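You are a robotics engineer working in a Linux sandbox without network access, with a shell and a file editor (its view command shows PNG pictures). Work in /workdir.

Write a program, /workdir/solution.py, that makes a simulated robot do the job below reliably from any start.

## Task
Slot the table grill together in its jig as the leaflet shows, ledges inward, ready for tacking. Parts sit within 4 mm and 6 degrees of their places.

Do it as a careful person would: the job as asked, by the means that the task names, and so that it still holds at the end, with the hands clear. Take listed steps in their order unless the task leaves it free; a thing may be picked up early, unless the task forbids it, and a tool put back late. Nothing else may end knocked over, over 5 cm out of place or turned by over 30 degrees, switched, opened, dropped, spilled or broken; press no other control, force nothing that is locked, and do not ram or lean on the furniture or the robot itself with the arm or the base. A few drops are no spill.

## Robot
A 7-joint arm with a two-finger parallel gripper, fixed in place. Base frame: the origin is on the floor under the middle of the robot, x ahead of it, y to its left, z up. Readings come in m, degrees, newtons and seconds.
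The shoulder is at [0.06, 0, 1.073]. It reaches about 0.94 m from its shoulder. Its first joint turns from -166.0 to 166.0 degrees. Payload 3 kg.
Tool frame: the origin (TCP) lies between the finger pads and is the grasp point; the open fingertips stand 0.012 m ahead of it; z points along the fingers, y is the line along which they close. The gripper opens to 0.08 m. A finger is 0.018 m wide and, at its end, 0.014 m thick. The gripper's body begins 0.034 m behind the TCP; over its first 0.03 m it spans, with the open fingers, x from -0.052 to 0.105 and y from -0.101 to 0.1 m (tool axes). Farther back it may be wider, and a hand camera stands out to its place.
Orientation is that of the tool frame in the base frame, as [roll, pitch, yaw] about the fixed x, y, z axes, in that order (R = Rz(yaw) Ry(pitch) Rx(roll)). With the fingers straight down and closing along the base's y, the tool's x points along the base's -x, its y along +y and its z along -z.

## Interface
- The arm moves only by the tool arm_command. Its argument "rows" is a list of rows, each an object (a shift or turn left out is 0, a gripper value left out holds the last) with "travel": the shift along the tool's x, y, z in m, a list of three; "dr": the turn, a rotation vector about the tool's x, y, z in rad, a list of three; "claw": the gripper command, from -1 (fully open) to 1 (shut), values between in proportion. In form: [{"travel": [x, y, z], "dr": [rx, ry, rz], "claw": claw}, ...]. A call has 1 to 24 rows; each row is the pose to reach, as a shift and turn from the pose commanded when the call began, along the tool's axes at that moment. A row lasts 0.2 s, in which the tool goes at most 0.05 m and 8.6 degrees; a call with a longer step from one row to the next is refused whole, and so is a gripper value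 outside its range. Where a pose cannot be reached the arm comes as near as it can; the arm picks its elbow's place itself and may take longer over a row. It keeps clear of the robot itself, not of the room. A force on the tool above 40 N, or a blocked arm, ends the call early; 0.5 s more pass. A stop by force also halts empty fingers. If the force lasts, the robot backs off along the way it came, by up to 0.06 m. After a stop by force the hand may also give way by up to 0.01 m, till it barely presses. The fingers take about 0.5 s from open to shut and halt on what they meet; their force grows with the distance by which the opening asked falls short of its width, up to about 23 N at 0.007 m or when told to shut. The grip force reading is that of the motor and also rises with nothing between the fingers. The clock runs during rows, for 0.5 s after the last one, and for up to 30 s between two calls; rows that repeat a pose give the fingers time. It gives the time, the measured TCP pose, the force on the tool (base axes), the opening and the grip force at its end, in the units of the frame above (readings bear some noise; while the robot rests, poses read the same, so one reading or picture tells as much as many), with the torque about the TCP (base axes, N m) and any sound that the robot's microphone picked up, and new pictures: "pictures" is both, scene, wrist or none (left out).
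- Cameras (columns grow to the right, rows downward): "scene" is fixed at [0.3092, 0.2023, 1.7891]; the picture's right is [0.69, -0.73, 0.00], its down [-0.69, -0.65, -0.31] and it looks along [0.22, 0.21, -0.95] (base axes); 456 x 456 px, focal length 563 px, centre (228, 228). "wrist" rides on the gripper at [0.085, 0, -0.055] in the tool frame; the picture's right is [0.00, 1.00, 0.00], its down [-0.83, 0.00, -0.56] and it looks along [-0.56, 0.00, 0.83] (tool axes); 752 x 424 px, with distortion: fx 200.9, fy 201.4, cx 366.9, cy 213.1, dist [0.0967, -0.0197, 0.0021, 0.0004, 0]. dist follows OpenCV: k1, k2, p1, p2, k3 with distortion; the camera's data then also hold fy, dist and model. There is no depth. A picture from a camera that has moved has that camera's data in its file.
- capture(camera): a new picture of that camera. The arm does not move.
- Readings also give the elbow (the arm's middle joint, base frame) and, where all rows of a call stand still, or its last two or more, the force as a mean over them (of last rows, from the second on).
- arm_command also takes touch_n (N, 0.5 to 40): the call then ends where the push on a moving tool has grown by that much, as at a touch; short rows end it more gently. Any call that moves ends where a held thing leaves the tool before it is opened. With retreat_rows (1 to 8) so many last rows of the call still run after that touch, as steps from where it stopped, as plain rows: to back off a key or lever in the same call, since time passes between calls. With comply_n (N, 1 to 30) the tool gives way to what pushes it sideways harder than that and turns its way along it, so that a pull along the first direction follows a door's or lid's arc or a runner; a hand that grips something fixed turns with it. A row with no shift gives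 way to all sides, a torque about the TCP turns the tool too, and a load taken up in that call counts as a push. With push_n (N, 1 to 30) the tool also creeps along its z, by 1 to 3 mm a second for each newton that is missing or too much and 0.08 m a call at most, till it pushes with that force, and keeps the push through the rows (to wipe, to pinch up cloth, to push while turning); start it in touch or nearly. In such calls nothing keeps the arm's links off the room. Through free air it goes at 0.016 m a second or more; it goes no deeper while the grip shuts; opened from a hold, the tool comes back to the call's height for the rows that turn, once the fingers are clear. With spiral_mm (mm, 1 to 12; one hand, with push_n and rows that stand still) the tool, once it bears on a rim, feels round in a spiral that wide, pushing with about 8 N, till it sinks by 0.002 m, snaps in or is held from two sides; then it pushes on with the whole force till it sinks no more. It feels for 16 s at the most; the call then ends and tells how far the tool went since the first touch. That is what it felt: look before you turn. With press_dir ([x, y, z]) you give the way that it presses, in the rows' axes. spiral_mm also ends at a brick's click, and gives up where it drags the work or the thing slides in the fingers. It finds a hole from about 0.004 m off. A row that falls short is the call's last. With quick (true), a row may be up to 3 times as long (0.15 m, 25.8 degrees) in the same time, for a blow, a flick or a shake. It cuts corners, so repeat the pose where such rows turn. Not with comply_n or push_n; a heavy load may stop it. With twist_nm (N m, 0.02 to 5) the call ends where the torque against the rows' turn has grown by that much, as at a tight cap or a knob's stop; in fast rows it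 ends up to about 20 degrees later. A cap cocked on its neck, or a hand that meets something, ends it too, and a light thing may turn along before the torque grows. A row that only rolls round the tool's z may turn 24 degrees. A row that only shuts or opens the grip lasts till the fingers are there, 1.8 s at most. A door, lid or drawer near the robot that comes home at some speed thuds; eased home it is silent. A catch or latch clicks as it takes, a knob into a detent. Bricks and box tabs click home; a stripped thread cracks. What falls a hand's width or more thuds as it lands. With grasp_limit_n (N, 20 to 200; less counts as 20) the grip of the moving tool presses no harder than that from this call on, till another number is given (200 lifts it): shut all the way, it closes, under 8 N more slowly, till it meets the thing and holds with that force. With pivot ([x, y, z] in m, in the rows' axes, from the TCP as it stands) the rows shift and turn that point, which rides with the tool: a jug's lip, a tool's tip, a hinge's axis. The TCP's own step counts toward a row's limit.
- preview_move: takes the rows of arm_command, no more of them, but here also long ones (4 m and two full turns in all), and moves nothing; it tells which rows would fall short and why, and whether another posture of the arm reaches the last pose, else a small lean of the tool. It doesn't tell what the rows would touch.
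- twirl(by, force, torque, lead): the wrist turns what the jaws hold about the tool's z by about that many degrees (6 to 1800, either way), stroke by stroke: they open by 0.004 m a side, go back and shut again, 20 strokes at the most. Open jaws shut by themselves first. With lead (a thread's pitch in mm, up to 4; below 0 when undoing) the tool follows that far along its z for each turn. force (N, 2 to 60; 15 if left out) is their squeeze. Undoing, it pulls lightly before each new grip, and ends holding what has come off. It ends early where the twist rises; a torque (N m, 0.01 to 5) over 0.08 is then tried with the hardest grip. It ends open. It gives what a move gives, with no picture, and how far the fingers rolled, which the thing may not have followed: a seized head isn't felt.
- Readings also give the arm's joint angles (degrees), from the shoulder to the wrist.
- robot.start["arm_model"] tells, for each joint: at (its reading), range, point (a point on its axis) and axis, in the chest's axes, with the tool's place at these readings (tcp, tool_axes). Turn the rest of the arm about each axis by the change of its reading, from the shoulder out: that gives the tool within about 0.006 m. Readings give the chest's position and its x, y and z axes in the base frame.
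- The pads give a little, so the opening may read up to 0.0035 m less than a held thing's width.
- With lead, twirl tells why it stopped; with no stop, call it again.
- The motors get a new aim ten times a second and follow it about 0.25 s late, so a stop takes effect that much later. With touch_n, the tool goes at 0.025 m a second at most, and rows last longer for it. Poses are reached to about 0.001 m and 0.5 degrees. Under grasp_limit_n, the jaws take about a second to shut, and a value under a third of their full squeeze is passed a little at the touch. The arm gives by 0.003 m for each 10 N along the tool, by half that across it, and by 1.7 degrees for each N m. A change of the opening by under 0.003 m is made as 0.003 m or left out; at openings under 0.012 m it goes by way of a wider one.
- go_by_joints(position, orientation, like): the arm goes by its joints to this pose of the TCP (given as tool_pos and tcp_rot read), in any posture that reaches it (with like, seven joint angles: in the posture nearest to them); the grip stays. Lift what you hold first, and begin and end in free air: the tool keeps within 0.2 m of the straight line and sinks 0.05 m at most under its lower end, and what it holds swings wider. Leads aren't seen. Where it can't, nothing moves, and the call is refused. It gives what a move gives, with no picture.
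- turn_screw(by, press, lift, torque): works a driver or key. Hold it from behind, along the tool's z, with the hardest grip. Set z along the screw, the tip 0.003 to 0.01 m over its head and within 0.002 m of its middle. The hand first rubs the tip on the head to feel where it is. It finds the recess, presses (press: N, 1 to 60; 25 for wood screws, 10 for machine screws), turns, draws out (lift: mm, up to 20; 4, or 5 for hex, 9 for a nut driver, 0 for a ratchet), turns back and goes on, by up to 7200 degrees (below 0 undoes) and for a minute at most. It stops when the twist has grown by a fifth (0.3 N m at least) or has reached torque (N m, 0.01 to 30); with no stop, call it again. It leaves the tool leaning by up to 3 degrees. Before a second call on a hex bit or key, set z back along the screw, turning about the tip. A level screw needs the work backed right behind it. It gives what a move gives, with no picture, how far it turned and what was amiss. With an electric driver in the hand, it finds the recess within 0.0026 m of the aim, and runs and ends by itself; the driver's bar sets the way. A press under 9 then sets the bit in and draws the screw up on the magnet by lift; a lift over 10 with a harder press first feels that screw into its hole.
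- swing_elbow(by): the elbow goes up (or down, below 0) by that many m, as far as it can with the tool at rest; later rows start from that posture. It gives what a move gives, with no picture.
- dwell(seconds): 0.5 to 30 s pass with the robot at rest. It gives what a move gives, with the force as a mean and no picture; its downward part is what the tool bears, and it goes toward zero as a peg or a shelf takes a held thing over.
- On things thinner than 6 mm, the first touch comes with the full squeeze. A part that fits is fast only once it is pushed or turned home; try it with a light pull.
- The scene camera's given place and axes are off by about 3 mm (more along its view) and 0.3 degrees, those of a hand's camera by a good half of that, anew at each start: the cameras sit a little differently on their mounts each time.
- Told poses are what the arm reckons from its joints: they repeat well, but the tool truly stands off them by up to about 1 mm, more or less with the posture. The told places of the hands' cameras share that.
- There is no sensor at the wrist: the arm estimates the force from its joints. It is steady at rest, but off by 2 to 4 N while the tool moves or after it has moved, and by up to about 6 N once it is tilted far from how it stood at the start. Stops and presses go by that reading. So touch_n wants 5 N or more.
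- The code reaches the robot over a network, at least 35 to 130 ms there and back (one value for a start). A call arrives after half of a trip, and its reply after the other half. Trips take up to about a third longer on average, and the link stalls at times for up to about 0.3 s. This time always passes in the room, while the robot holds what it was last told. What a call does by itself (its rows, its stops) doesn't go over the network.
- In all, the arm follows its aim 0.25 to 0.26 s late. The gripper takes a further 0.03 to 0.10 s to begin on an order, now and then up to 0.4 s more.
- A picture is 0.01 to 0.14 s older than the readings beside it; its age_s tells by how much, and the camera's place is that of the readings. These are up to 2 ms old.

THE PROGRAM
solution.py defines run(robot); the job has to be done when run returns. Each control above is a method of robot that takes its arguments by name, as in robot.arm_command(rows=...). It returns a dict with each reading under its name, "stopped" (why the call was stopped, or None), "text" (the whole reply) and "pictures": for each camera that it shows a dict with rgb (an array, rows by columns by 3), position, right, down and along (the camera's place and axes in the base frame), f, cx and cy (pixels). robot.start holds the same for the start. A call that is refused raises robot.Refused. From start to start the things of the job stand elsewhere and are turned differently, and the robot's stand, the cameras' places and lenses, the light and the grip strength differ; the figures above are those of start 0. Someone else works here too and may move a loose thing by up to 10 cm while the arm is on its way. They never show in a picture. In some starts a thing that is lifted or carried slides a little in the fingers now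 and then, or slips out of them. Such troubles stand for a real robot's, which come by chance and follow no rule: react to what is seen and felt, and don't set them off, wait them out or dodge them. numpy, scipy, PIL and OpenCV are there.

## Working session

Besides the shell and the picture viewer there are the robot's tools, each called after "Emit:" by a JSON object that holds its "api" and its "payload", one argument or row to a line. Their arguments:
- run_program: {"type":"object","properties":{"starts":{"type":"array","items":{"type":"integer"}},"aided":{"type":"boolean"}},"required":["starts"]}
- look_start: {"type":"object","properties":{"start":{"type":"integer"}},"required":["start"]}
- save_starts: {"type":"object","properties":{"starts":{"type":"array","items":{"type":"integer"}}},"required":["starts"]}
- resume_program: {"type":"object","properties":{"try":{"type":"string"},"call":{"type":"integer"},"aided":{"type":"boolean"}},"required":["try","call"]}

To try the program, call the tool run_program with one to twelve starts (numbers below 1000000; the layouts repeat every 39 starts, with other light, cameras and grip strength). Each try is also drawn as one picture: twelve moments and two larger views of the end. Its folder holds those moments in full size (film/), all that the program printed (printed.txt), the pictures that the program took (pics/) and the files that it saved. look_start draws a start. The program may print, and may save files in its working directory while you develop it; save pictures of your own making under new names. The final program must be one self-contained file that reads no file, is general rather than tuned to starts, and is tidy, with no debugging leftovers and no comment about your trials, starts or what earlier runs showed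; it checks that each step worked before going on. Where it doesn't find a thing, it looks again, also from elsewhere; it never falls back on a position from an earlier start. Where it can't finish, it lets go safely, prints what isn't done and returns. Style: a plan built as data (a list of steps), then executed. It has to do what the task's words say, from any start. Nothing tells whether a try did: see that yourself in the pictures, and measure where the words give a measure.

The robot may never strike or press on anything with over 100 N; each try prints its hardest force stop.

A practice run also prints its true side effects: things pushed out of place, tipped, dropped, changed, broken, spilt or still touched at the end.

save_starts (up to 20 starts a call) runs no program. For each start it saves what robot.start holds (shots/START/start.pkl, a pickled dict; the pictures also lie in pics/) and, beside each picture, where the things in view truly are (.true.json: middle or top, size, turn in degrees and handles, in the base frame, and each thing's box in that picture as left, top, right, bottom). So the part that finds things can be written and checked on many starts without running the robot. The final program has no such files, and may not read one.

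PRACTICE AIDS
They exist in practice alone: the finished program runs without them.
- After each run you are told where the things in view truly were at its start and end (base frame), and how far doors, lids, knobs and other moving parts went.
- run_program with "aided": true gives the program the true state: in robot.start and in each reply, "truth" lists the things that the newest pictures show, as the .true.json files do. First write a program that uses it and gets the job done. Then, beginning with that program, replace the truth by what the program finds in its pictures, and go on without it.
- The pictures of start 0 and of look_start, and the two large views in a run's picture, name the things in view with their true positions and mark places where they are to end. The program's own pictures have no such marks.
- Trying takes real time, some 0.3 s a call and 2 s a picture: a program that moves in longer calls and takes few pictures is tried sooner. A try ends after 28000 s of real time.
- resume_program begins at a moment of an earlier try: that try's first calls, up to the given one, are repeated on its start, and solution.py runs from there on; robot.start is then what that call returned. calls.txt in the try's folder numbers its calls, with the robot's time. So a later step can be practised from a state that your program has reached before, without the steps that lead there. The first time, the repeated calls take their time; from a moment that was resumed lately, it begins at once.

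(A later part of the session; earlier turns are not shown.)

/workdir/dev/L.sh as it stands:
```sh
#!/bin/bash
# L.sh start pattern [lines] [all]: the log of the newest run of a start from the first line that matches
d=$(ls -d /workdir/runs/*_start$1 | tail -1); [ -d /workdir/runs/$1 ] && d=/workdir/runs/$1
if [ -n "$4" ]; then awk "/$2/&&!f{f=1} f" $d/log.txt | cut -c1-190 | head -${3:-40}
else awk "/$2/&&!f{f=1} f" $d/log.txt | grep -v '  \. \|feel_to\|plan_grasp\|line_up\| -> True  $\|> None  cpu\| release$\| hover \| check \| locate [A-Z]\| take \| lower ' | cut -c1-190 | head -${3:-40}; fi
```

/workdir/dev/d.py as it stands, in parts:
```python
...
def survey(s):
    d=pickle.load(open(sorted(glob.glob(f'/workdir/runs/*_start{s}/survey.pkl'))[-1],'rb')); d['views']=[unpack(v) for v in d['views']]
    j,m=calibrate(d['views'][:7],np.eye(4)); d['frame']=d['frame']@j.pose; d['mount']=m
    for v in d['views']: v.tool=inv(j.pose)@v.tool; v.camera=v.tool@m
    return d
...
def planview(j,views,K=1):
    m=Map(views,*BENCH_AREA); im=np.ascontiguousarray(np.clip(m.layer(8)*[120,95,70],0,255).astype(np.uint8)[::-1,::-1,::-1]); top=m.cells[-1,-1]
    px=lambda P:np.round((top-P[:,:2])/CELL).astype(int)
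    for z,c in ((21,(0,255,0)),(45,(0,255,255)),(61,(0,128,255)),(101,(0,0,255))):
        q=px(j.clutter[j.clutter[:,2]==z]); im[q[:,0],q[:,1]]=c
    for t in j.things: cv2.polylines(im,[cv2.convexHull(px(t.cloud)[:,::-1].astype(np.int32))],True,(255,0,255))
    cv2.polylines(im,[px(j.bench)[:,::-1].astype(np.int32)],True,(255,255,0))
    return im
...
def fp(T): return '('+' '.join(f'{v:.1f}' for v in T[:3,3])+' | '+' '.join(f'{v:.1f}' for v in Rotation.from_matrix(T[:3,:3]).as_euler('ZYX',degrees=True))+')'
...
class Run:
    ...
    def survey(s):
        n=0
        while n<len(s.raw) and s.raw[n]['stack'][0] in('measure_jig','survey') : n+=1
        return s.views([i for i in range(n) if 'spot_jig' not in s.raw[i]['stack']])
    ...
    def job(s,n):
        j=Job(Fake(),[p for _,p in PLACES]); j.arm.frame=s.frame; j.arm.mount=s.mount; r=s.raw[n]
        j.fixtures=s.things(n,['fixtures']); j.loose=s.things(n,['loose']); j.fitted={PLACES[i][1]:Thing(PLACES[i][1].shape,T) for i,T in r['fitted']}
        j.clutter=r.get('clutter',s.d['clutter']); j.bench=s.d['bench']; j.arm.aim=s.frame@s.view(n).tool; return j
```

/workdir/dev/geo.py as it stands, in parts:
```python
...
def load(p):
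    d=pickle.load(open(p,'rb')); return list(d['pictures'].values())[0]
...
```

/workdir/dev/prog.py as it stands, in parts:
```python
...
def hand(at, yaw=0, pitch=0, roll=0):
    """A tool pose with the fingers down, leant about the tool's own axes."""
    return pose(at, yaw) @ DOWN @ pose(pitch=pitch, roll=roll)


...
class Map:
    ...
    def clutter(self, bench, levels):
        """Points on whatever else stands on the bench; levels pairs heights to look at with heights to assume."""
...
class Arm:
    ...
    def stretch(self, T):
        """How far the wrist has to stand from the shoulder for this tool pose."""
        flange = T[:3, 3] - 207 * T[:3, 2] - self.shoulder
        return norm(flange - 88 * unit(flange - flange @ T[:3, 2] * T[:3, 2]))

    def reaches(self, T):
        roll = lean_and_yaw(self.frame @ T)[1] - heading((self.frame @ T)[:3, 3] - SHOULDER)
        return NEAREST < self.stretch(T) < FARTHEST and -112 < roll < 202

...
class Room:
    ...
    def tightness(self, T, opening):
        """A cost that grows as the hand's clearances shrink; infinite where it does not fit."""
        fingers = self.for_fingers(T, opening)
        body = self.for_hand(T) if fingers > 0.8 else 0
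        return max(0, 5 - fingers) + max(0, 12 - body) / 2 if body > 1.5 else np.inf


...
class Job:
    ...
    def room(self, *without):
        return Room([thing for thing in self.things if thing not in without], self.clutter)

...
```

```bash
cd /workdir && sed -n 291,560p src/60_job.py; cat dev/d.py dev/sub.py
```

```text
        pressed = (arm.tool - arm.commanded)[2, 3] - (-trim[2])
        if deeper and pressed > 0.4:
            arm.move(shifted(arm.commanded, z=pressed + 0.5))
        arm.grip(0)
        if abs(arm.gap - kind.width) > 2.2:
            arm.grip(max(grasp.opening, arm.gap + 6))
            raise Trouble(f'the fingers missed the {kind.name}')
        self.failed_grasps.pop()
        arm.holding, self.checked = True, False
        self.held = Thing(part.shape, squared(inv(arm.tool) @ part.pose))
        self.loose.remove(part)

    def read_grip(self):
        """See how the held part sits between the pads, for it may have slid."""
        view, shape = self.arm.look(), self.held.shape
        seen, pads = Thing(shape, view.tool @ self.held.pose), inv(self.held.pose)[:3, 3]
        slides = np.arange(-KINDS[shape].slide, 2, 0.5)
        if shape is ROD:
            seen.pose = centre_rod([view], seen.pose)
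        elif shape in PLATES:
            step = search_edge_on(view, seen, lattice(span(8, 0.5), z=slides, ry=span(12, 0.5)), pads)
            if abs(step).max() > 2.2:
                seen.pose = seen.pose @ pose(pads) @ nudge(step) @ pose(-pads)
        else:
            guesses = search([view], seen, lattice(span(6, 1), z=slides[::2], ry=span(18, 1.5)), keep=3, pivot=pads)
            seen = best_fit([view], [seen, *guesses], (2, 0.4, 2, 0.5, 2, 0.5))
        self.held = Thing(shape, inv(view.tool) @ seen.pose, seen.score)

    def hover(self, target, entry):
        """Bring the held part over a target and read the grip; gives the pose to lower it to, or None."""
        room = self.room()
        T, cost = self.best_turn(room, target, self.held.pose)
        if cost < np.inf:
            self.travel(self.tool_for(shifted(T, z=entry + 5 + KINDS[target.shape].slide)))
            self.read_grip()
            if self.fit_cost(room, self.tool_for(T), KINDS[target.shape].width + 4) < np.inf:
                return T
        return None

    def feel_to(self, T, trim, step=3):
        """Move the held part to T as far as it goes; gives the height by which it stays above."""
        self.arm.feel(shifted(self.tool_for(T), *trim), step)
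        return (self.arm.tool @ self.held.pose)[2, 3] - T[2, 3]

    def line_up(self, T):
        self.arm.move(self.tool_for(T), step=12)
        return self.arm.trim(self.tool_for(T), self.held.at)

    def lower(self, T, trim, past=0):
        """Lower the held part to T, trying a little to each side where it catches."""
        for dx, dy in ((0, 0), (0, 1), (0, -1), (1, 0), (-1, 0), (1, 1), (-1, -1), (1, -1), (-1, 1)):
            aside = trim + 1.4 * T[:3, :2] @ (dx, dy) * (1, 1, 0)
            if dx or dy:
                self.arm.move(shifted(self.arm.commanded, z=3))
                self.arm.move(shifted(self.tool_for(T), *aside[:2], (self.arm.commanded - self.tool_for(T))[2, 3]))
            if self.feel_to(shifted(T, z=-past), aside) - past < (4.5 if self.held.shape is ROD else 2):
                return
        raise Trouble(f'the {KINDS[self.held.shape].name} would not go down')

    def mesh_side_plate(self, T):
        """Start a side plate's slots on the end plates, which may lean: one first, then drawn over to the other."""
        left, right = (apply(seen.pose, (0, 0, 70))[1] - place.at[1] for place, seen in
                       sorted(self.fitted.items(), key=lambda item: -item[0].at[1]) if place.shape is END)
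        drop = 9 if abs(left - right) > 2 else 0
        if not drop:
            left = right = (left + right) / 2

        def posed(shift, height, tilt):
            at = T[:3, 3] + (0, shift, height + tilt / 2)
            return pose(at, roll=-np.degrees(tilt / 160)) @ placed((0, 0, 0), T[:3, :3])

        trim = self.line_up(posed(left, 70, drop))
        self.lower(posed(left, 24, drop), trim)
        if drop:
            across = right + 0.6 * np.sign(left - right)
            self.feel_to(posed(across, 24, drop), trim, 2)
            self.lower(posed(across, 24, 0), trim)
        self.feel_to(posed(0, 22, 0), trim, 2)
        self.fitted.update({place: place for place in self.fitted if place.shape is END})
        return trim

    def release(self):
        arm, width = self.arm, KINDS[self.held.shape].width
        arm.holding, self.held = False, None
        arm.grip(max(14, width + 5))
        arm.move(shifted(arm.commanded, z=35), step=10)

    def put(self, target, entry, meshing=False):
        """Put the held part at the target; tells whether it could be taken there as it is held."""
        for tries_left in (2, 1, 0):
            T = self.hover(target, entry)
            if T is None:
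                return False
            try:
                self.lower(T, self.mesh_side_plate(T) if meshing else self.line_up(shifted(T, z=entry + 5)), 2)
                break
            except Trouble:
                if not (tries_left and self.arm.holding):
                    raise
        self.release()
        return True

    def resting_places(self, shape, room):
        """Places to lay a part aside, the handiest first."""
        if shape is ROD:
            notches = [rack.pose @ pose((0, y, 20)) for rack in self.racks(ROD_RACK) for y in span(80, 40)]
            for T, x in itertools.product(sorted(notches, key=lambda T: abs(norm(T[:2, 3]) - 250)), (0, 13, -13)):
                if room.for_part(Thing(shape, shifted(T, z=10) @ pose((x, 0, 0)))) > 4.5:
                    yield T @ pose((x, 0, 0))
        elif shape in PLATES:
            for T in (T for rack in self.racks(PLATE_RACK) for T in slits(rack)):
                if room.for_part(Thing(shape, shifted(T, z=30))) > 6:
                    yield T
            return
        spots = itertools.product(np.arange(-220, 120, 20), np.arange(-340, 320, 20), (0, 90, 180, 270))
        spots = [Thing(shape, pose((x, y, 5 if shape is ROD else 0), yaw))
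                 for x, y, yaw in sorted(spots, key=lambda spot: np.hypot(spot[0] + 160, spot[1]))
                 if shape is HANDLE or yaw < 180]
        later = self.later_room()
        for margin, limit in ((20, 4), (8, 12)):
            for spot in spots:
                if (depth_in(self.bench, spot.cloud[::9, :2]).min() > margin + 5 and not on_jig(spot)
                        and room.for_part(spot) > margin and self.plan_grasp(spot, later, limit=limit)[0]):
                    yield spot.pose

    def lay_aside(self):
        """Put the held part down where it is out of the way and easy to take up again."""
        shape = self.held.shape
        for T in self.resting_places(shape, self.room()):
            if self.put(Thing(shape, T), 22 if shape in PLATES else 8):
                self.loose.append(Thing(shape, T))
                return
        raise Trouble(f'there is no place to lay the {KINDS[shape].name} aside')

    def later_room(self, *without):
        """The room as it will be when the grill stands in the jig."""
        things = [thing for thing in self.things if thing.shape not in PLATES and thing not in without]
        return Room(things + [place for place in self.places if place.shape in (*PLATES, ROD)], self.clutter)

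    def take(self, part, target=None):
        self.locate(part)
        grasp, _ = self.plan_grasp(part, self.room(part), target)
        if grasp is None:
            raise Trouble(f'there is no room to grasp the {KINDS[part.shape].name}')
        self.pick(part, grasp)

    # -------- the steps

    def in_the_way(self, part):
        """Whether a part lies on the jig, or could hardly be grasped once the grill stands there."""
        if on_jig(part) or part.shape in PLATES:
            return on_jig(part)
        later = self.plan_grasp(part, self.later_room(part), limit=16)[1]
        return later > 6 and self.plan_grasp(part, self.room(part), limit=later - 3)[0] is not None

    def clear_jig(self):
        for part in sorted(self.loose, key=lambda part: -part.at[2]):
            if self.in_the_way(part):
                self.take(part)
                self.lay_aside()
        self.cleared = True

    def fit(self, place):
        """Take a part, set it in its place and see that it sits there."""
        shape, kind = place.shape, KINDS[place.shape]
        if not self.parts(shape):
            self.surveyed = False
            raise Trouble(f'no {kind.name} was found')
        on_top = sorted(filter(on_jig, self.loose), key=lambda part: -part.cloud[:, 2].mean())
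        part = on_top[0] if on_top else min(self.parts(shape), key=lambda part: norm(part.at[:2]) / 500
                                            + self.plan_grasp(part, self.room(part), place, 20)[1])
        if part.shape is shape and norm(part.at - place.at) < 5 and self.check(place, part):
            return
        self.take(part, place if part.shape is shape else None)
        if part.shape is shape and len(on_top) < 2 and self.put(place, kind.entry, shape is SIDE):
            self.check(place)
        else:
            self.lay_aside()

    def check(self, place, part=None):
        """Look whether a part sits in its place; if not, it is noted as loose."""
        self.loose = [other for other in self.loose if other is not part]
        self.fitted[place] = place
        inward = -np.sign(place.at[:2] @ place.pose[:2, 1] + 1e-6)
        seen = self.inspect(place, self.look_at(place, [0 if place.shape is ROD else 45 * inward], height=170))
        if place not in self.fitted:
            self.loose.append(part or seen)
        return place in self.fitted

    def check_grill(self):
        """See that the parts that merely rest on the grill have kept their places."""
        places = [place for place in self.fitted if place.shape in (ROD, HANDLE)]
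        views = self.look_at(Thing(CHARCOAL, pose((0, 0, 109))), (30, -30), height=175) if places else []
        for place in places:
            self.inspect(place, views)
            if place not in self.fitted:
                self.check(place)
        self.checked = True

    def note(self, trouble):
        """After a part has left the fingers or the hand has met something, nothing is known for sure."""
        if self.held and not self.arm.holding:
            self.lost.append(Thing(self.held.shape, self.arm.tool @ self.held.pose))
            self.held = None
        if isinstance(trouble, (Slipped, Bumped)):
            self.surveyed = False

    def withdraw(self):
        """Set down what is still in the hand, and lift the hand clear."""
        arm = self.arm
        if self.held:
            arm.feel(shifted(arm.commanded, z=-(arm.tool @ self.held.pose)[2, 3]), 5)
            self.release()
        if self.measured:
            arm.move(self.raised(arm.commanded, max(arm.commanded[2, 3], 200)))


PLACES = [
    ('the right end plate', Thing(END, pose((0, -80, 8)))),
    ('the left end plate', Thing(END, pose((0, 80, 8), 180))),
    ('the far side plate', Thing(SIDE, pose((60, 0, 48), 90))),
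    ('the near side plate', Thing(SIDE, pose((-60, 0, 48), 90))),
    ('the charcoal plate', Thing(CHARCOAL, pose((0, 0, 53), 90))),
    *((f'rod {i + 1}', Thing(ROD, pose((0, y, 109)))) for i, y in enumerate(span(56, 28))),
    ('the right handle', Thing(HANDLE, pose((0, -80, 89), -90))),
    ('the left handle', Thing(HANDLE, pose((0, 80, 89), 90))),
]


@dataclass(eq=False)
class Step:
    """Something to do whenever its goal does not hold, so many times at the most."""
    name: str
    action: Callable
    goal: Callable
    tries: int


def fitting(name, place):
    return Step(f'fit {name}', lambda job: job.fit(place), lambda job: place in job.fitted, 9)


PLAN = [
    Step('find the jig', Job.measure_jig, lambda job: job.measured, 4),
    Step('empty the hand', Job.lay_aside, lambda job: not job.held, 8),
    Step('look the bench over', Job.survey, lambda job: job.surveyed, 14),
    Step('clear the jig', Job.clear_jig, lambda job: job.cleared, 9),
    *(fitting(name, place) for name, place in PLACES),
    Step('check the grill', Job.check_grill, lambda job: job.checked, 6),
]


def run(robot):
    job, tried = Job(robot, [place for _, place in PLACES]), Counter()
    while (left := [step for step in PLAN if not step.goal(job)]) and tried[left[0]] < left[0].tries:
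        tried[left[0]] += 1
        try:
            left[0].action(job)
        except Trouble as trouble:
            print(f'{left[0].name}: {trouble}')
            job.note(trouble)
    with suppress(Trouble):
        job.withdraw()
    print('Not done: ' + ', '.join(step.name for step in left) if left else 'The grill is slotted together.')
import sys,pickle,glob,time,os; sys.path.insert(0,'/workdir/dev')
from prog import *
import prog
np.set_printoptions(suppress=True,precision=2,linewidth=190)
def unpack(d):
    return View(dict(d['pic'],rgb=cv2.imdecode(d['png'],1)),d['camera'],d['tool'],d['gap'])
def survey(s):
    d=pickle.load(open(sorted(glob.glob(f'/workdir/runs/*_start{s}/survey.pkl'))[-1],'rb')); d['views']=[unpack(v) for v in d['views']]
    j,m=calibrate(d['views'][:7],np.eye(4)); d['frame']=d['frame']@j.pose; d['mount']=m
    for v in d['views']: v.tool=inv(j.pose)@v.tool; v.camera=v.tool@m
    return d
def overlay(view,things,others=(),K=2,crop=True,size=(900,600),gain=1.3):
    im=cv2.convertScaleAbs(cv2.resize(view.rgb[:,:,::-1],None,fx=K,fy=K,interpolation=cv2.INTER_CUBIC),alpha=gain); all_=[]
    for t in things:
        X,D=view.outline(t,[o for o in others if o is not t])
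        if not len(X): continue
        w=view.match(X,D,1.5)[1]; uv=view.project(X)[0]; all_.append(uv)
        for q,ww in zip(uv,w): cv2.circle(im,tuple(np.round((q+0.5)*K-0.5).astype(int).tolist()),max(1,K//2),(0,255,0) if ww>0.3 else (0,0,255),-1)
    if crop and all_:
        uv=np.vstack(all_); lo=np.maximum(uv.min(0)-15,0).astype(int)*K; hi=(uv.max(0)+15).astype(int)*K; im=im[lo[1]:hi[1],lo[0]:hi[0]]
    return fitin(im,size)
def fitin(im,size):
    k=min(size[0]/im.shape[1],size[1]/im.shape[0]); im=cv2.resize(im,None,fx=k,fy=k,interpolation=cv2.INTER_AREA); c=np.zeros((size[1],size[0],3),np.uint8); c[:im.shape[0],:im.shape[1]]=im[:size[1],:size[0]]; return c
def show(ims,n=2,name='a'):
    ims=list(ims)
    while len(ims)%n: ims.append(0*ims[0])
    cv2.imwrite(f'/workdir/v/{name}.png',np.vstack([np.hstack(ims[i:i+n]) for i in range(0,len(ims),n)]))
NAMES={'grill rod':(ROD,(0,0,0)),'grill handle':(HANDLE,(24.5,0,12)),'charcoal plate':(CHARCOAL,(0,0,14)),'end plate':(END,(0,6,52.5)),'side plate':(SIDE,(0,0,32.5))}
def truth_of(d,shape):
    out=[]
    for t in d['truth']:
        if t['name'] in NAMES and NAMES[t['name']][0] is shape: out.append(inv(d['frame'])@pose(np.array(t['centre'])*1000,t.get('yaw',0))@pose(-np.array(NAMES[t['name']][1])))
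    return out
def report(d,shape,things):
    TT=truth_of(d,shape); out=[]
    for t in things:
        e=min((offset(T,t.pose) for T in TT),key=lambda e:norm(e[:3]),default=None)
        ok=e is not None and norm(e[:3])<20
        out.append(f"{getattr(t,'strength',0):.2f}/{t.score:.2f}"+(f"[{e[0]:.1f} {e[1]:.1f} {e[2]:.1f} {(heading(t.pose[:,0])-heading(min(TT,key=lambda T:norm(T[:3,3]-t.at))[:,0])+90)%180-90:.1f}]" if ok else f" X({t.at[0]:.0f},{t.at[1]:.0f},{t.at[2]:.0f},{heading(t.pose[:,0]):.0f})"))
    return f'({len(TT)}) '+'  '.join(out)
class Fake:
    def __init__(s): s.start=pickle.load(open('/workdir/shots/0/start.pkl','rb'))
def job_of(d):
    j=Job(Fake(),[p for _,p in PLACES]); j.arm.frame=d['frame']; j.arm.mount=d['mount']; j.take_stock(d['views']); return j
def planview(j,views,K=1):
    m=Map(views,*BENCH_AREA); im=np.ascontiguousarray(np.clip(m.layer(8)*[120,95,70],0,255).astype(np.uint8)[::-1,::-1,::-1]); top=m.cells[-1,-1]
    px=lambda P:np.round((top-P[:,:2])/CELL).astype(int)
    for z,c in ((21,(0,255,0)),(45,(0,255,255)),(61,(0,128,255)),(101,(0,0,255))):
        q=px(j.clutter[j.clutter[:,2]==z]); im[q[:,0],q[:,1]]=c
    for t in j.things: cv2.polylines(im,[cv2.convexHull(px(t.cloud)[:,::-1].astype(np.int32))],True,(255,0,255))
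    cv2.polylines(im,[px(j.bench)[:,::-1].astype(np.int32)],True,(255,255,0))
    return im
SHAPES=dict(JIG=JIG,END=END,SIDE=SIDE,CHARCOAL=CHARCOAL,ROD=ROD,HANDLE=HANDLE,ROD_RACK=ROD_RACK,PLATE_RACK=PLATE_RACK)
def sname(sh): return next(k for k,v in SHAPES.items() if v is sh)
def fp(T): return '('+' '.join(f'{v:.1f}' for v in T[:3,3])+' | '+' '.join(f'{v:.1f}' for v in Rotation.from_matrix(T[:3,:3]).as_euler('ZYX',degrees=True))+')'
def fmt(a): return f'{sname(a.shape)}{fp(a.pose)}s{a.score:.2f}' if isinstance(a,Thing) else '['+', '.join(map(fmt,a))+']'
class Run:
    def __init__(s,name):
        s.dir=sorted(glob.glob(f'/workdir/runs/{name}' if '_' in str(name) else f'/workdir/runs/*_start{name}'))[-1]
        s.d=pickle.load(open(s.dir+'/views.pkl','rb')); s.raw=s.d['views']; s.frame=s.d['frame']; s.mount=s.d['mount']
    def view(s,n):
        r=s.raw[n]; v=unpack(r); v.tool=inv(s.frame)@r['frame']@v.tool; v.camera=v.tool@s.mount; return v
    def views(s,ns): return [s.view(n) for n in ns]
    def survey(s):
        n=0
        while n<len(s.raw) and s.raw[n]['stack'][0] in('measure_jig','survey') : n+=1
        return s.views([i for i in range(n) if 'spot_jig' not in s.raw[i]['stack']])
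    def things(s,n,kinds=('fixtures','loose','fitted')):
        r=s.raw[n]; out=[]
        for k in kinds: out+=[Thing(PLACES[t[0]][1].shape if k=='fitted' else SHAPES[t[0]],t[1]) for t in r[k]]
        return out
    def held(s,n):
        h=s.raw[n]['held'][0]; return Thing(SHAPES[h[0]],s.view(n).tool@h[1])
    def truth(s,n,shape): return truth_of(dict(truth=s.raw[n]['truth'],frame=s.frame),shape)
    def job(s,n):
        j=Job(Fake(),[p for _,p in PLACES]); j.arm.frame=s.frame; j.arm.mount=s.mount; r=s.raw[n]
        j.fixtures=s.things(n,['fixtures']); j.loose=s.things(n,['loose']); j.fitted={PLACES[i][1]:Thing(PLACES[i][1].shape,T) for i,T in r['fitted']}
        j.clutter=r.get('clutter',s.d['clutter']); j.bench=s.d['bench']; j.arm.aim=s.frame@s.view(n).tool; return j
def sub(f,a,b):
    import glob
    f=glob.glob(f'/workdir/src/{f}*.py')[0]; s=open(f).read(); assert s.count(a)==1,(s.count(a),f,a); open(f,'w').write(s.replace(a,b))
def between(f,a,b,new):
    import glob
    f=glob.glob(f'/workdir/src/{f}*.py')[0]; s=open(f).read(); assert s.count(a)==1,(s.count(a),a); i=s.index(a); j=s.index(b,i+1) if b else len(s); open(f,'w').write(s[:i]+new+s[j:])
```

```bash
cd /workdir && dev/L.sh 018_start24 'fit SIDE' 130
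```

```text
 345.9 c136 fit SIDE(60.0 0.0 48.0 | 90.0 0.0 0.0)s0.00
 350.9 c138    look 45 tool(-20.7 308.6 146.4 | 0.3 0.1 0.0) gap 79.7
 353.7 c140    look 46 tool(-20.1 198.2 146.2 | 0.3 0.1 0.0) gap 79.7
 353.7 c140   pick SIDE(-19.3 254.1 6.2 | -0.1 -0.1 -0.1)s0.57 G(0.0 0.0 44.0 | 0.0 0.0 0.0) o16 c0.0
 364.4 c144  put SIDE(60.0 0.0 48.0 | 90.0 0.0 0.0)s0.00 65 True
 364.4 c144  put -> False  
 364.4 c144  lay_aside
 364.4 c144   put SIDE(-20.0 160.2 6.0 | -0.0 0.0 0.0)s0.00 22
 364.4 c144   put -> False  
 364.4 c144   put SIDE(-20.0 203.2 6.0 | -0.0 0.0 0.0)s0.00 22
 367.9 c146      look 47 tool(-21.1 202.9 109.5 | 0.2 0.4 -0.0) gap 2.8
 367.9 c146     read_grip -> None SIDE(-0.6 -0.0 43.7 | -180.0 0.2 -180.0)s0.00 true-seen [ 0.1  0.4 -0.1] tilt 0 
 377.3 c151 fit SIDE(60.0 0.0 48.0 | 90.0 0.0 0.0)s0.00
 381.0 c154    look 48 tool(-20.5 257.6 146.7 | 0.1 0.3 0.4) gap 79.7
 383.8 c156    look 49 tool(-20.5 148.0 145.6 | 0.2 0.1 0.0) gap 79.7
 383.8 c156   pick SIDE(-20.0 203.1 6.8 | 0.1 -0.1 -0.0)s0.00 G(0.0 0.0 44.0 | 0.0 0.0 0.0) o16 c0.0
 394.5 c160  put SIDE(60.0 0.0 48.0 | 90.0 0.0 0.0)s0.00 65 True
 394.5 c160  put -> False  
 394.5 c160  lay_aside
 394.5 c160   put SIDE(-20.0 160.2 6.0 | -0.0 0.0 0.0)s0.00 22
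 394.5 c160   put -> False  
 394.5 c160   put SIDE(-20.0 203.2 6.0 | -0.0 0.0 0.0)s0.00 22
 397.1 c162      look 50 tool(-21.1 202.8 109.8 | 0.2 0.0 0.0) gap 2.8
 397.1 c162     read_grip -> None SIDE(-0.5 0.0 43.7 | -180.0 0.2 -180.0)s0.00 true-seen [0.1 0.6 0.2] tilt 0 
 403.4 c165         STOP stopped in row 12: touch tool(-20.2 203.1 50.6 | 0.1 0.1 0.0) F [-1.3, -0.3, -2.3] gap 2.8 []
 406.4 c167 fit SIDE(60.0 0.0 48.0 | 90.0 0.0 0.0)s0.00
 409.9 c170    look 51 tool(-20.0 258.3 145.6 | 0.1 0.3 0.4) gap 79.7
 412.7 c172    look 52 tool(-20.6 148.5 144.9 | 0.1 0.3 0.3) gap 79.7
 412.7 c172   pick SIDE(-20.0 203.2 6.8 | -0.1 -0.1 -0.0)s0.00 G(0.0 0.0 44.0 | 0.0 0.0 0.0) o16 c0.0
 422.8 c175  put SIDE(60.0 0.0 48.0 | 90.0 0.0 0.0)s0.00 65 True
 422.8 c175  put -> False  
 422.8 c175  lay_aside
 422.8 c175   put SIDE(-20.0 160.2 6.0 | -0.0 0.0 0.0)s0.00 22
 422.8 c175   put -> False  
 422.8 c175   put SIDE(-20.0 203.2 6.0 | -0.0 0.0 0.0)s0.00 22
 425.8 c177      look 53 tool(-20.5 203.5 109.1 | 0.0 0.3 0.4) gap 2.8
 425.8 c177     read_grip -> None SIDE(-0.6 0.0 44.1 | 180.0 0.3 180.0)s0.00 true-seen [-0.   0.4  0.1] tilt 0 
 431.2 c179         STOP stopped in row 12: touch tool(-20.5 203.4 50.7 | -0.1 0.3 0.1) F [0.4, 0.0, -3.2] gap 2.8 []
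 434.2 c181 fit SIDE(60.0 0.0 48.0 | 90.0 0.0 0.0)s0.00
 437.8 c184    look 54 tool(-20.2 258.0 144.9 | -0.0 0.3 0.1) gap 80.0
 440.6 c186    look 55 tool(-19.8 148.2 144.6 | -0.1 0.3 0.1) gap 80.0
 440.6 c186   pick SIDE(-20.0 203.3 6.8 | -0.1 -0.1 -0.0)s0.00 G(0.0 0.0 44.0 | 0.0 0.0 0.0) o16 c0.0
 450.8 c189  put SIDE(60.0 0.0 48.0 | 90.0 0.0 0.0)s0.00 65 True
 450.8 c189  put -> False  
 450.8 c189  lay_aside
 450.8 c189   put SIDE(-20.0 160.2 6.0 | -0.0 0.0 0.0)s0.00 22
 450.8 c189   put -> False  
 450.8 c189   put SIDE(-20.0 203.2 6.0 | -0.0 0.0 0.0)s0.00 22
 453.5 c191      look 56 tool(-20.3 203.3 108.9 | -0.1 0.3 0.1) gap 2.8
 453.5 c191     read_grip -> None SIDE(-0.7 0.0 44.2 | -180.0 0.4 -180.0)s0.00 true-seen [ 0.9 -0.  -0.2] tilt 0 
 461.6 c195 fit SIDE(60.0 0.0 48.0 | 90.0 0.0 0.0)s0.00
 465.1 c198    look 57 tool(-20.5 258.0 145.5 | 0.2 0.2 0.1) gap 79.7
 467.9 c200    look 58 tool(-19.9 148.1 145.1 | 0.2 0.2 0.1) gap 79.7
 467.9 c200   pick SIDE(-20.1 203.1 6.8 | -0.1 -0.1 -0.0)s0.00 G(0.0 0.0 44.0 | 0.0 0.0 0.0) o16 c0.0
 478.1 c203  put SIDE(60.0 0.0 48.0 | 90.0 0.0 0.0)s0.00 65 True
 478.1 c203  put -> False  
 478.1 c203  lay_aside
 478.1 c203   put SIDE(-20.0 160.2 6.0 | -0.0 0.0 0.0)s0.00 22
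 478.1 c203   put -> False  
 478.1 c203   put SIDE(-20.0 203.2 6.0 | -0.0 0.0 0.0)s0.00 22
 480.8 c205      look 59 tool(-20.6 203.0 109.4 | 0.2 0.2 0.1) gap 2.8
 480.8 c205     read_grip -> None SIDE(-0.9 -0.0 44.5 | 180.0 0.3 180.0)s0.00 true-seen [ 0.2 -0.4  0. ] tilt 0 
 487.1 c208         STOP stopped in row 12: touch tool(-20.1 203.3 51.1 | -0.0 0.4 -0.1) F [-0.9, 0.4, -2.8] gap 2.8 []
 490.1 c210 fit SIDE(60.0 0.0 48.0 | 90.0 0.0 0.0)s0.00
 493.6 c213    look 60 tool(-20.0 257.3 145.0 | 0.0 -0.1 0.1) gap 80.0
 496.5 c215    look 61 tool(-19.9 148.1 144.9 | 0.0 -0.0 0.1) gap 80.0
 496.5 c215   pick SIDE(-19.2 203.0 6.6 | 0.0 -0.1 -0.0)s0.00 G(0.0 0.0 44.0 | 0.0 0.0 0.0) o16 c0.0
 506.6 c218  put SIDE(60.0 0.0 48.0 | 90.0 0.0 0.0)s0.00 65 True
 506.6 c218  put -> False  
 506.6 c218  lay_aside
 506.6 c218   put SIDE(-20.0 160.2 6.0 | -0.0 0.0 0.0)s0.00 22
 506.6 c218   put -> False  
 506.6 c218   put SIDE(-20.0 203.2 6.0 | -0.0 0.0 0.0)s0.00 22
 509.5 c220      look 62 tool(-20.7 203.3 108.9 | -0.0 0.3 -0.0) gap 2.8
 509.5 c220     read_grip -> None SIDE(-0.9 0.0 44.0 | 180.0 0.1 180.0)s0.00 true-seen [0.9 0.  0. ] tilt 0 
 514.8 c222         STOP stopped in row 12: touch tool(-20.6 203.2 50.7 | -0.1 0.2 0.0) F [-0.3, -1.5, -2.3] gap 2.8 []
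 517.8 c224 fit SIDE(60.0 0.0 48.0 | 90.0 0.0 0.0)s0.00
 521.5 c227    look 63 tool(-20.4 258.0 144.8 | -0.0 0.2 -0.0) gap 80.0
 524.2 c229    look 64 tool(-20.4 148.0 145.0 | 0.1 0.1 0.0) gap 80.0
 524.2 c229   pick SIDE(-19.9 203.2 6.5 | -0.1 -0.1 -0.1)s0.00 G(0.0 0.0 44.0 | 0.0 0.0 0.0) o16 c0.0
 534.7 c232  put SIDE(60.0 0.0 48.0 | 90.0 0.0 0.0)s0.00 65 True
 534.7 c232  put -> False  
 534.7 c232  lay_aside
 534.7 c232   put SIDE(-20.0 160.2 6.0 | -0.0 0.0 0.0)s0.00 22
 534.7 c232   put -> False  
 534.7 c232   put SIDE(-20.0 203.2 6.0 | -0.0 0.0 0.0)s0.00 22
 537.3 c234      look 65 tool(-21.3 202.9 108.4 | 0.0 0.2 0.0) gap 2.8
 537.3 c234     read_grip -> None SIDE(-0.8 0.0 43.8 | -180.0 0.2 -180.0)s0.00 true-seen [ 0.2  0.4 -0.4] tilt 0 
 544.3 c238         STOP stopped in row 12: touch tool(-20.2 203.3 50.5 | -0.0 0.1 0.0) F [-1.2, -0.7, -2.3] gap 2.8 []
 547.2 c240 fit SIDE(60.0 0.0 48.0 | 90.0 0.0 0.0)s0.00
 551.0 c243    look 66 tool(-19.7 258.4 144.8 | 0.0 0.1 0.0) gap 79.7
 553.8 c245    look 67 tool(-19.7 148.2 145.0 | 0.0 0.1 0.0) gap 79.7
 553.8 c245   pick SIDE(-19.5 203.3 6.4 | -0.1 -0.2 -0.1)s0.00 G(0.0 0.0 44.0 | 0.0 0.0 0.0) o16 c0.0
 563.8 c248  put SIDE(60.0 0.0 48.0 | 90.0 0.0 0.0)s0.00 65 True
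 563.8 c248  put -> False  
 563.8 c248  lay_aside
 563.8 c248   put SIDE(-20.0 160.2 6.0 | -0.0 0.0 0.0)s0.00 22
 563.8 c248   put -> False  
 563.8 c248   put SIDE(-20.0 203.2 6.0 | -0.0 0.0 0.0)s0.00 22
 565.8 c249        STOP stopped in row 4: the held thing left the tool tool(-21.0 203.5 107.4 | -0.1 0.1 0.0) F [-0.5, 0.5, -1.4] gap 0.0 []
 565.8 c249   put !! Slipped the part slipped out of the fingers
 565.8 c249  lay_aside !! Slipped the part slipped out of the fingers
 565.8 c249 fit !! Slipped the part slipped out of the fingers
 565.8 c249 survey
 565.8 c249  check_grill
 569.3 c252  look 68 tool(-80.6 203.2 165.4 | 0.1 10.0 0.2) gap 79.7
 572.1 c254  look 69 tool(-10.5 278.2 165.4 | 0.1 10.0 0.2) gap 79.7
 574.8 c256  look 70 tool(59.8 202.7 165.4 | 0.1 10.0 0.2) gap 79.7
 577.6 c258  look 71 tool(-10.7 128.6 165.2 | 0.1 10.0 0.2) gap 79.7
 580.8 c260  look 72 tool(59.8 59.6 190.2 | 0.1 10.0 0.2) gap 79.7
 584.1 c262  look 73 tool(60.0 -130.3 190.1 | -0.1 -0.1 0.0) gap 79.7
 587.2 c264  look 74 tool(30.0 -289.6 189.8 | -0.1 9.8 0.2) gap 79.7
 590.2 c266  look 75 tool(-29.9 -420.1 190.0 | -0.1 9.9 0.2) gap 79.7
 595.8 c268  look 76 tool(-139.6 -330.6 190.6 | -0.1 9.8 0.2) gap 79.7
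 599.4 c270  look 77 tool(-150.0 -90.0 190.3 | -0.1 9.9 0.2) gap 79.7
 603.0 c272  look 78 tool(-149.8 159.7 190.5 | -0.1 9.9 0.2) gap 79.7
 606.2 c274  look 79 tool(-9.9 259.4 190.0 | -0.0 10.0 0.0) gap 79.7
 609.7 c276  look 80 tool(-39.5 59.8 189.9 | 0.0 10.0 0.0) gap 79.7
 612.7 c278  look 81 tool(-39.8 -80.3 190.0 | -0.0 10.0 0.0) gap 79.7
 612.7 c278   strays SIDE [-20.5 203.5] [SIDE(-20.0 203.0 6.3 | 179.9 -0.0 -0.0)s0.64, SIDE(8.2 203.0 6.4 | 179.9 0.2 -0.1)s0.49, SIDE(-13.1 202.9 71.2 | 179.9 0.1 179.9)s0.42]
 612.7 c278  take_stock [v68, v69, v70, v71, v72, v73, v74, v75, v76, v77, v78, v79, v80, v81] -> None 
              JIG(0.0 0.0 0.0 | 0.0 0.0 0.0)s0.00
              PLATE_RACK(-20.0 228.7 0.0 | -0.0 0.0 0.0)s0.48
              ROD_RACK(-125.6 -235.3 0.1 | -0.0 -0.1 0.1)s0.38
              END(-0.5 -79.5 8.7 | -0.2 -0.0 -1.3)s0.66
              END(0.5 80.1 8.3 | 180.0 0.2 -1.8)s0.67
              SIDE(-19.8 297.2 6.9 | -0.1 0.0 0.2)s0.67
              ROD(-124.2 -234.7 19.8 | 0.0 0.0 -0.0)s1.00
              ROD(-125.0 -274.2 19.5 | -0.1 -0.1 0.0)s1.00
              ROD(-125.0 -314.2 19.5 | -0.1 -0.1 0.0)s1.00ls: cannot access '/workdir/runs/*_start018_start24': No such file or directory
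```

```bash
cd /workdir/dev && cat > /tmp/a.py <<'E'
from d import *
r=Run('018_start24'); j=r.job(45); print(fp(r.frame), j.arm.shoulder)
for z in (92,132):
  for yaw in (90,-90):
    T=hand((60,0,z),yaw); print(z,yaw,j.arm.stretch(T),j.arm.reaches(T), j.room().tightness(T,7))
print(j.clutter[(abs(j.clutter[:,1])<120)&(j.clutter[:,2]>20)][:,0].min())
c=j.clutter; m=(abs(c[:,1])<60)&(c[:,2]>20)&(c[:,0]<200)&(c[:,0]>-200)
for z in np.unique(c[m,2])[::3]: print(z,c[m&(c[:,2]==z),0].min())
cv2.imwrite('/workdir/v/a.png',planview(j,r.survey()))
E
python /tmp/a.py 2>&1 || (cp /tmp/a.py ./a_.py && python a_.py)
```

```text
Traceback (most recent call last):
  File "/tmp/a.py", line 1, in <module>
    from d import *
ModuleNotFoundError: No module named 'd'
(413.8 470.3 739.6 | 45.1 0.0 -0.0) [-582.82  -81.34  333.36]
92 90 561.001218256545 True inf
92 -90 561.001218256545 True inf
132 90 559.9765605231366 True inf
132 -90 559.9765605231366 True inf
-218.5
21.0 140.0
45.0 141.5
69.0 147.5
93.0 147.5
117.0 147.5
141.0 147.5
165.0 147.5
189.0 147.5
213.0 147.5
237.0 147.5
261.0 147.5
```

View /workdir/v/a.png

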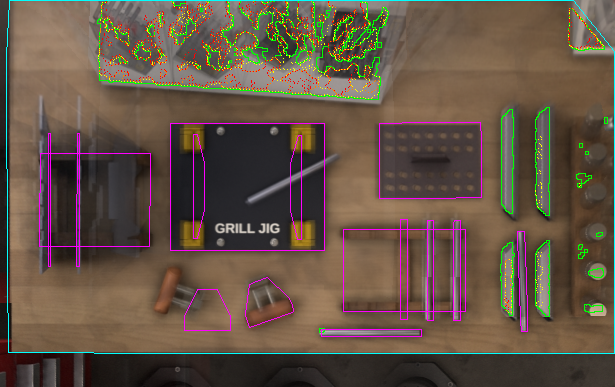

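```bash
cd /workdir && ls runs/018_start24 runs/018_start24/film; python - <<'E'
import json,glob
for s in (24,0,22,7):
    t=json.load(open(glob.glob(f'shots/{s}/pics/*scene*.true.json')[0]))
    t=t if isinstance(t,list) else t.get('things',t)
    print(s,[(x['name'],x.get('centre'),x.get('size'),x.get('yaw')) for x in t if x['name'] not in('grill rod','end plate','side plate')])
E
```

```text
runs/018_start24:
calls.txt
film
film.png
log.txt
pics
printed.txt
solution.py
views.pkl

runs/018_start24/film:
00_0s.png
01_17s.png
02_40s.png
03_63s.png
04_127s.png
05_169s.png
06_209s.png
07_292s.png
08_363s.png
09_450s.png
10_530s.png
11_675s.png
24 [('grill handle', [0.227, 0.427, 0.752], [0.061, 0.07, 0.024], 115.0), ('grill handle', [0.312, 0.331, 0.752], [0.061, 0.07, 0.024], -115.0), ('charcoal plate', [0.636, 0.305, 0.754], [0.153, 0.113, 0.028], 135.0)]
0 [('grill handle', [0.287, 0.408, 0.752], [0.061, 0.07, 0.024], 55.0), ('grill handle', [0.364, 0.333, 0.752], [0.061, 0.07, 0.024], -104.0), ('charcoal plate', [0.758, 0.31, 0.754], [0.153, 0.113, 0.028], 8.0), ('short mitred tube', [0.698, 0.059, 0.75], [0.124, 0.02, 0.02], 45.0)]
22 [('grill handle', [0.315, 0.47, 0.752], [0.061, 0.07, 0.024], 131.0), ('grill handle', [0.227, 0.566, 0.752], [0.061, 0.07, 0.024], 141.0), ('charcoal plate', [0.728, 0.411, 0.754], [0.153, 0.113, 0.028], -32.0)]
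7 [('grill handle', [0.288, 0.427, 0.752], [0.061, 0.07, 0.024], 135.0), ('grill handle', [0.441, 0.279, 0.752], [0.061, 0.07, 0.024], -170.0), ('charcoal plate', [0.684, 0.349, 0.754], [0.153, 0.113, 0.028], 45.0), ('short mitred tube', [0.663, 0.094, 0.75], [0.124, 0.02, 0.02], 45.0), ('leaflet', [0.725, 0.644, 0.873], [0.42, 0.193, 0.265], -52.0), ('long mitred tube', [0.786, 0.218, 0.75], [0.174, 0.02, 0.02], 45.0)]
```

```bash
cd /workdir && dev/L.sh 018_start22 'take_stock' 60 2>/dev/null; echo ......; dev/L.sh 018_start22 'fit HANDLE' 30 2>/dev/null
```

```text
  63.5 c33   take_stock [v1, v2, v3, v4, v5, v6, v7, v8, v9, v10, v11, v12, v13, v14, v15] -> None 
              JIG(0.0 0.0 0.0 | 0.0 0.0 0.0)s0.00
              PLATE_RACK(-20.1 228.7 0.0 | -0.1 0.0 0.0)s0.44
              ROD_RACK(-124.3 -235.2 0.2 | 0.0 0.0 0.4)s0.37
              END(-20.1 160.2 6.6 | -0.1 0.0 0.0)s0.63
              END(-20.3 203.0 6.8 | -0.0 -0.0 -0.1)s0.49
              SIDE(-20.3 296.6 6.7 | 0.1 0.0 -0.4)s0.45
              SIDE(-20.1 253.4 7.0 | -0.1 -0.1 -0.6)s0.32
              ROD(137.9 -5.5 8.8 | 53.7 2.9 0.0)s1.00
              ROD(-149.8 -58.8 5.0 | 97.8 0.0 0.0)s1.00
              ROD(-124.3 -274.8 19.7 | -0.1 0.0 0.0)s1.00
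              ROD(-81.7 -335.9 5.0 | 7.2 -0.0 0.0)s0.97
              HANDLE(-171.5 45.7 0.3 | 86.5 -0.1 0.1)s0.52
              HANDLE(-162.0 175.3 0.1 | 95.8 -0.1 -0.0)s0.49
              CHARCOAL(80.3 -264.4 -0.7 | 103.2 -0.2 -0.1)s0.64
              ROD(24.4 -43.6 12.2 | 58.5 -0.4 0.0)s1.00 cpu 93
  63.5 c33  clear_jig
  97.3 c35     look 16 tool(-22.1 -15.0 144.9 | -0.2 0.0 0.2) gap 80.0
 100.1 c37     look 17 tool(71.4 -72.6 144.9 | -0.1 0.0 0.2) gap 80.0
 100.1 c37    pick ROD(24.6 -43.3 12.3 | 58.6 -0.7 0.0)s1.00 G(0.0 0.0 9.5 | 0.0 0.0 0.0) o22 c2.8
 112.5 c41   lay_aside
 112.5 c41    put ROD(-124.3 -235.4 20.2 | 0.0 0.0 0.4)s0.00 8
 118.0 c43       look 18 tool(-124.1 -235.2 50.2 | -0.0 0.5 0.6) gap 9.1
 118.0 c43      read_grip -> None ROD(0.3 0.0 9.3 | 180.0 0.2 180.0)s0.00 true-seen [ 0.2 -0.4 -2. ] tilt 1 
 129.0 c50     look 19 tool(93.6 26.6 145.1 | -0.2 0.2 0.1) gap 80.0
 131.7 c52     look 20 tool(102.8 -46.1 145.3 | -0.2 0.2 0.0) gap 80.0
 131.7 c52    pick ROD(137.7 -6.2 8.0 | 54.2 1.7 0.0)s1.00 G(-27.2 0.5 8.8 | 0.0 -20.0 -3.0) o16 c5.6
 146.7 c56   lay_aside
 146.7 c56    put ROD(-124.3 -195.4 20.4 | 0.0 0.0 0.4)s0.00 8
 156.4 c59       look 21 tool(-96.5 -195.6 49.8 | 179.8 -20.1 -0.5) gap 9.1
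 156.4 c59      read_grip -> None ROD(-23.1 0.0 17.1 | -180.0 -20.0 -180.0)s0.00 true-seen [-1.8 -0.1 -0.7] tilt 5 
 162.1 c63  fit END(0.0 -80.0 8.0 | 0.0 0.0 0.0)s0.00
 194.3 c65     elbow [0.4, 41.5, 41.3, 97.3, -29.0, 73.6, -171.9] -> [13.9, 35.9, 24.6, 98.0, -17.5, 70.1, -178.9] None tool(-96.7 -195.8 135.1 | 180.0 -20.0 -0.4) lag 0.4
 199.6 c67     look 22 tool(-19.9 214.3 167.3 | 179.9 -0.1 -0.1) gap 79.5
 202.3 c69     look 23 tool(-19.9 104.6 166.6 | 179.9 -0.1 -0.1) gap 79.5
 202.3 c69    pick END(-20.7 160.1 6.5 | -0.0 0.2 0.1)s0.63 G(0.0 0.0 84.0 | 0.0 0.0 0.0) o16 c0.0
 217.8 c73   put END(0.0 -80.0 8.0 | 0.0 0.0 0.0)s0.00 14 False
 222.0 c75      look 24 tool(0.7 -80.3 143.8 | -0.1 0.1 -0.1) gap 2.9
 222.0 c75     read_grip -> None END(0.6 0.0 84.8 | 180.0 -0.1 180.0)s0.00 true-seen [ 0.  -0.4 -0.4] tilt 0 
 227.7 c78         STOP stopped in row 10: touch tool(0.9 -79.8 93.1 | -0.0 -0.0 -0.1) F [-0.1, 2.6, -2.4] gap 2.9 []
 233.1 c82    look 25 tool(-0.9 -35.2 170.3 | -0.2 -0.1 -0.1) gap 80.0
 233.1 c82    inspect END(0.0 -80.0 8.0 | 0.0 0.0 0.0)s0.00 [v25] -> END(0.5 -80.0 8.5 | -0.1 0.0 -1.2)s0.68 OK 
 233.1 c82  fit END(0.0 80.0 8.0 | 180.0 0.0 0.0)s0.00
 237.9 c84     look 26 tool(-21.0 258.0 167.5 | -0.2 -0.0 -0.1) gap 80.0
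 240.6 c86     look 27 tool(-20.6 147.9 167.1 | -0.2 -0.0 -0.1) gap 80.0
 240.6 c86    pick END(-20.5 203.0 6.3 | -0.1 0.1 -0.1)s0.49 G(0.0 0.0 84.0 | 180.0 0.0 0.0) o16 c0.1
 255.8 c91   put END(0.0 80.0 8.0 | 180.0 0.0 0.0)s0.00 14 False
 264.2 c94      look 28 tool(-0.6 80.1 143.7 | 0.1 -0.1 -0.1) gap 2.9
 264.2 c94     read_grip -> None END(-0.2 0.0 84.3 | 0.0 -0.2 180.0)s0.00 true-seen [-0.2 -0.3  0. ] tilt 0 
 274.2 c100   look 29 tool(-0.4 35.2 170.2 | 0.2 0.1 -0.0) gap 80.0
 274.2 c100   inspect END(0.0 80.0 8.0 | 180.0 0.0 0.0)s0.00 [v29] -> END(0.2 80.1 8.0 | -179.9 -0.1 0.1)s0.73 OK 
 274.2 c100 fit SIDE(60.0 0.0 48.0 | 90.0 0.0 0.0)s0.00
 279.0 c102    look 30 tool(-20.3 308.2 145.6 | 0.2 0.1 -0.0) gap 80.0
 281.8 c104    look 31 tool(-21.0 198.2 145.5 | 0.2 0.1 -0.1) gap 80.0
 281.8 c104   pick SIDE(-20.6 253.9 6.6 | -0.0 0.1 -0.1)s0.32 G(0.0 0.0 44.0 | 0.0 0.0 0.0) o16 c0.0
 293.0 c108  put SIDE(60.0 0.0 48.0 | 90.0 0.0 0.0)s0.00 65 True
 298.4 c110     look 32 tool(59.1 -0.6 194.7 | 90.0 -0.0 -0.0) gap 2.9
 298.4 c110    read_grip -> None SIDE(0.2 0.0 44.2 | -180.0 -0.1 -180.0)s0.00 true-seen [ 0.3 -0.2  0.1] tilt 0 
 298.4 c110   mesh_side_plate (60.0 0.0 48.0 | 90.0 0.0 0.0)
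 305.7 c113   mesh_side_plate -> [-0.  0. -0.]  
......
 770.7 c254 fit HANDLE(0.0 -80.0 89.0 | -90.0 0.0 0.0)s0.00
 778.9 c257    look 62 tool(-177.4 61.5 145.7 | 179.4 0.0 0.0) gap 80.0
 781.4 c259    look 63 tool(-117.6 42.6 144.8 | 179.9 -0.1 0.0) gap 80.0
 781.4 c259 fit !! Trouble there is no room to grasp the handle
 781.4 c259 fit HANDLE(0.0 -80.0 89.0 | -90.0 0.0 0.0)s0.00
 786.3 c261    look 64 tool(-178.3 61.5 144.4 | 179.9 -0.1 0.0) gap 80.0
 788.8 c263    look 65 tool(-117.1 42.0 144.7 | 179.9 -0.1 0.0) gap 80.0
 788.8 c263 fit !! Trouble there is no room to grasp the handle
 788.8 c263 fit HANDLE(0.0 -80.0 89.0 | -90.0 0.0 0.0)s0.00
 793.6 c265    look 66 tool(-178.1 61.6 144.9 | 179.9 -0.1 0.0) gap 80.0
 796.2 c267    look 67 tool(-117.1 42.3 144.9 | 179.9 -0.1 0.0) gap 80.0
 796.2 c267 fit !! Trouble there is no room to grasp the handle
 796.2 c267 fit HANDLE(0.0 -80.0 89.0 | -90.0 0.0 0.0)s0.00
 801.0 c269    look 68 tool(-178.2 61.3 144.6 | 179.9 -0.1 0.0) gap 80.0
 803.6 c271    look 69 tool(-116.8 41.8 144.6 | 179.9 -0.1 0.0) gap 80.0
 803.6 c271 fit !! Trouble there is no room to grasp the handle
 803.6 c271 fit HANDLE(0.0 -80.0 89.0 | -90.0 0.0 0.0)s0.00
 808.8 c273    look 70 tool(-178.1 61.7 145.2 | 179.9 -0.1 0.0) gap 80.0
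 811.4 c275    look 71 tool(-117.1 42.3 144.9 | 179.9 -0.1 0.0) gap 80.0
 811.4 c275 fit !! Trouble there is no room to grasp the handle
 811.4 c275 fit HANDLE(0.0 -80.0 89.0 | -90.0 0.0 0.0)s0.00
 816.2 c277    look 72 tool(-178.1 61.0 145.1 | 179.9 -0.1 0.0) gap 80.0
 818.8 c279    look 73 tool(-117.4 42.0 144.7 | 179.9 -0.1 0.0) gap 80.0
 818.8 c279 fit !! Trouble there is no room to grasp the handle
 818.8 c279 fit HANDLE(0.0 -80.0 89.0 | -90.0 0.0 0.0)s0.00
 823.3 c281    look 74 tool(-178.6 61.4 144.7 | 179.9 -0.1 0.0) gap 80.0
 825.9 c283    look 75 tool(-117.2 41.7 144.9 | 179.9 -0.1 0.0) gap 80.0
 825.9 c283 fit !! Trouble there is no room to grasp the handle
 825.9 c283 fit HANDLE(0.0 -80.0 89.0 | -90.0 0.0 0.0)s0.00
 831.2 c285    look 76 tool(-178.3 61.7 145.0 | 179.9 -0.1 0.0) gap 80.0
```

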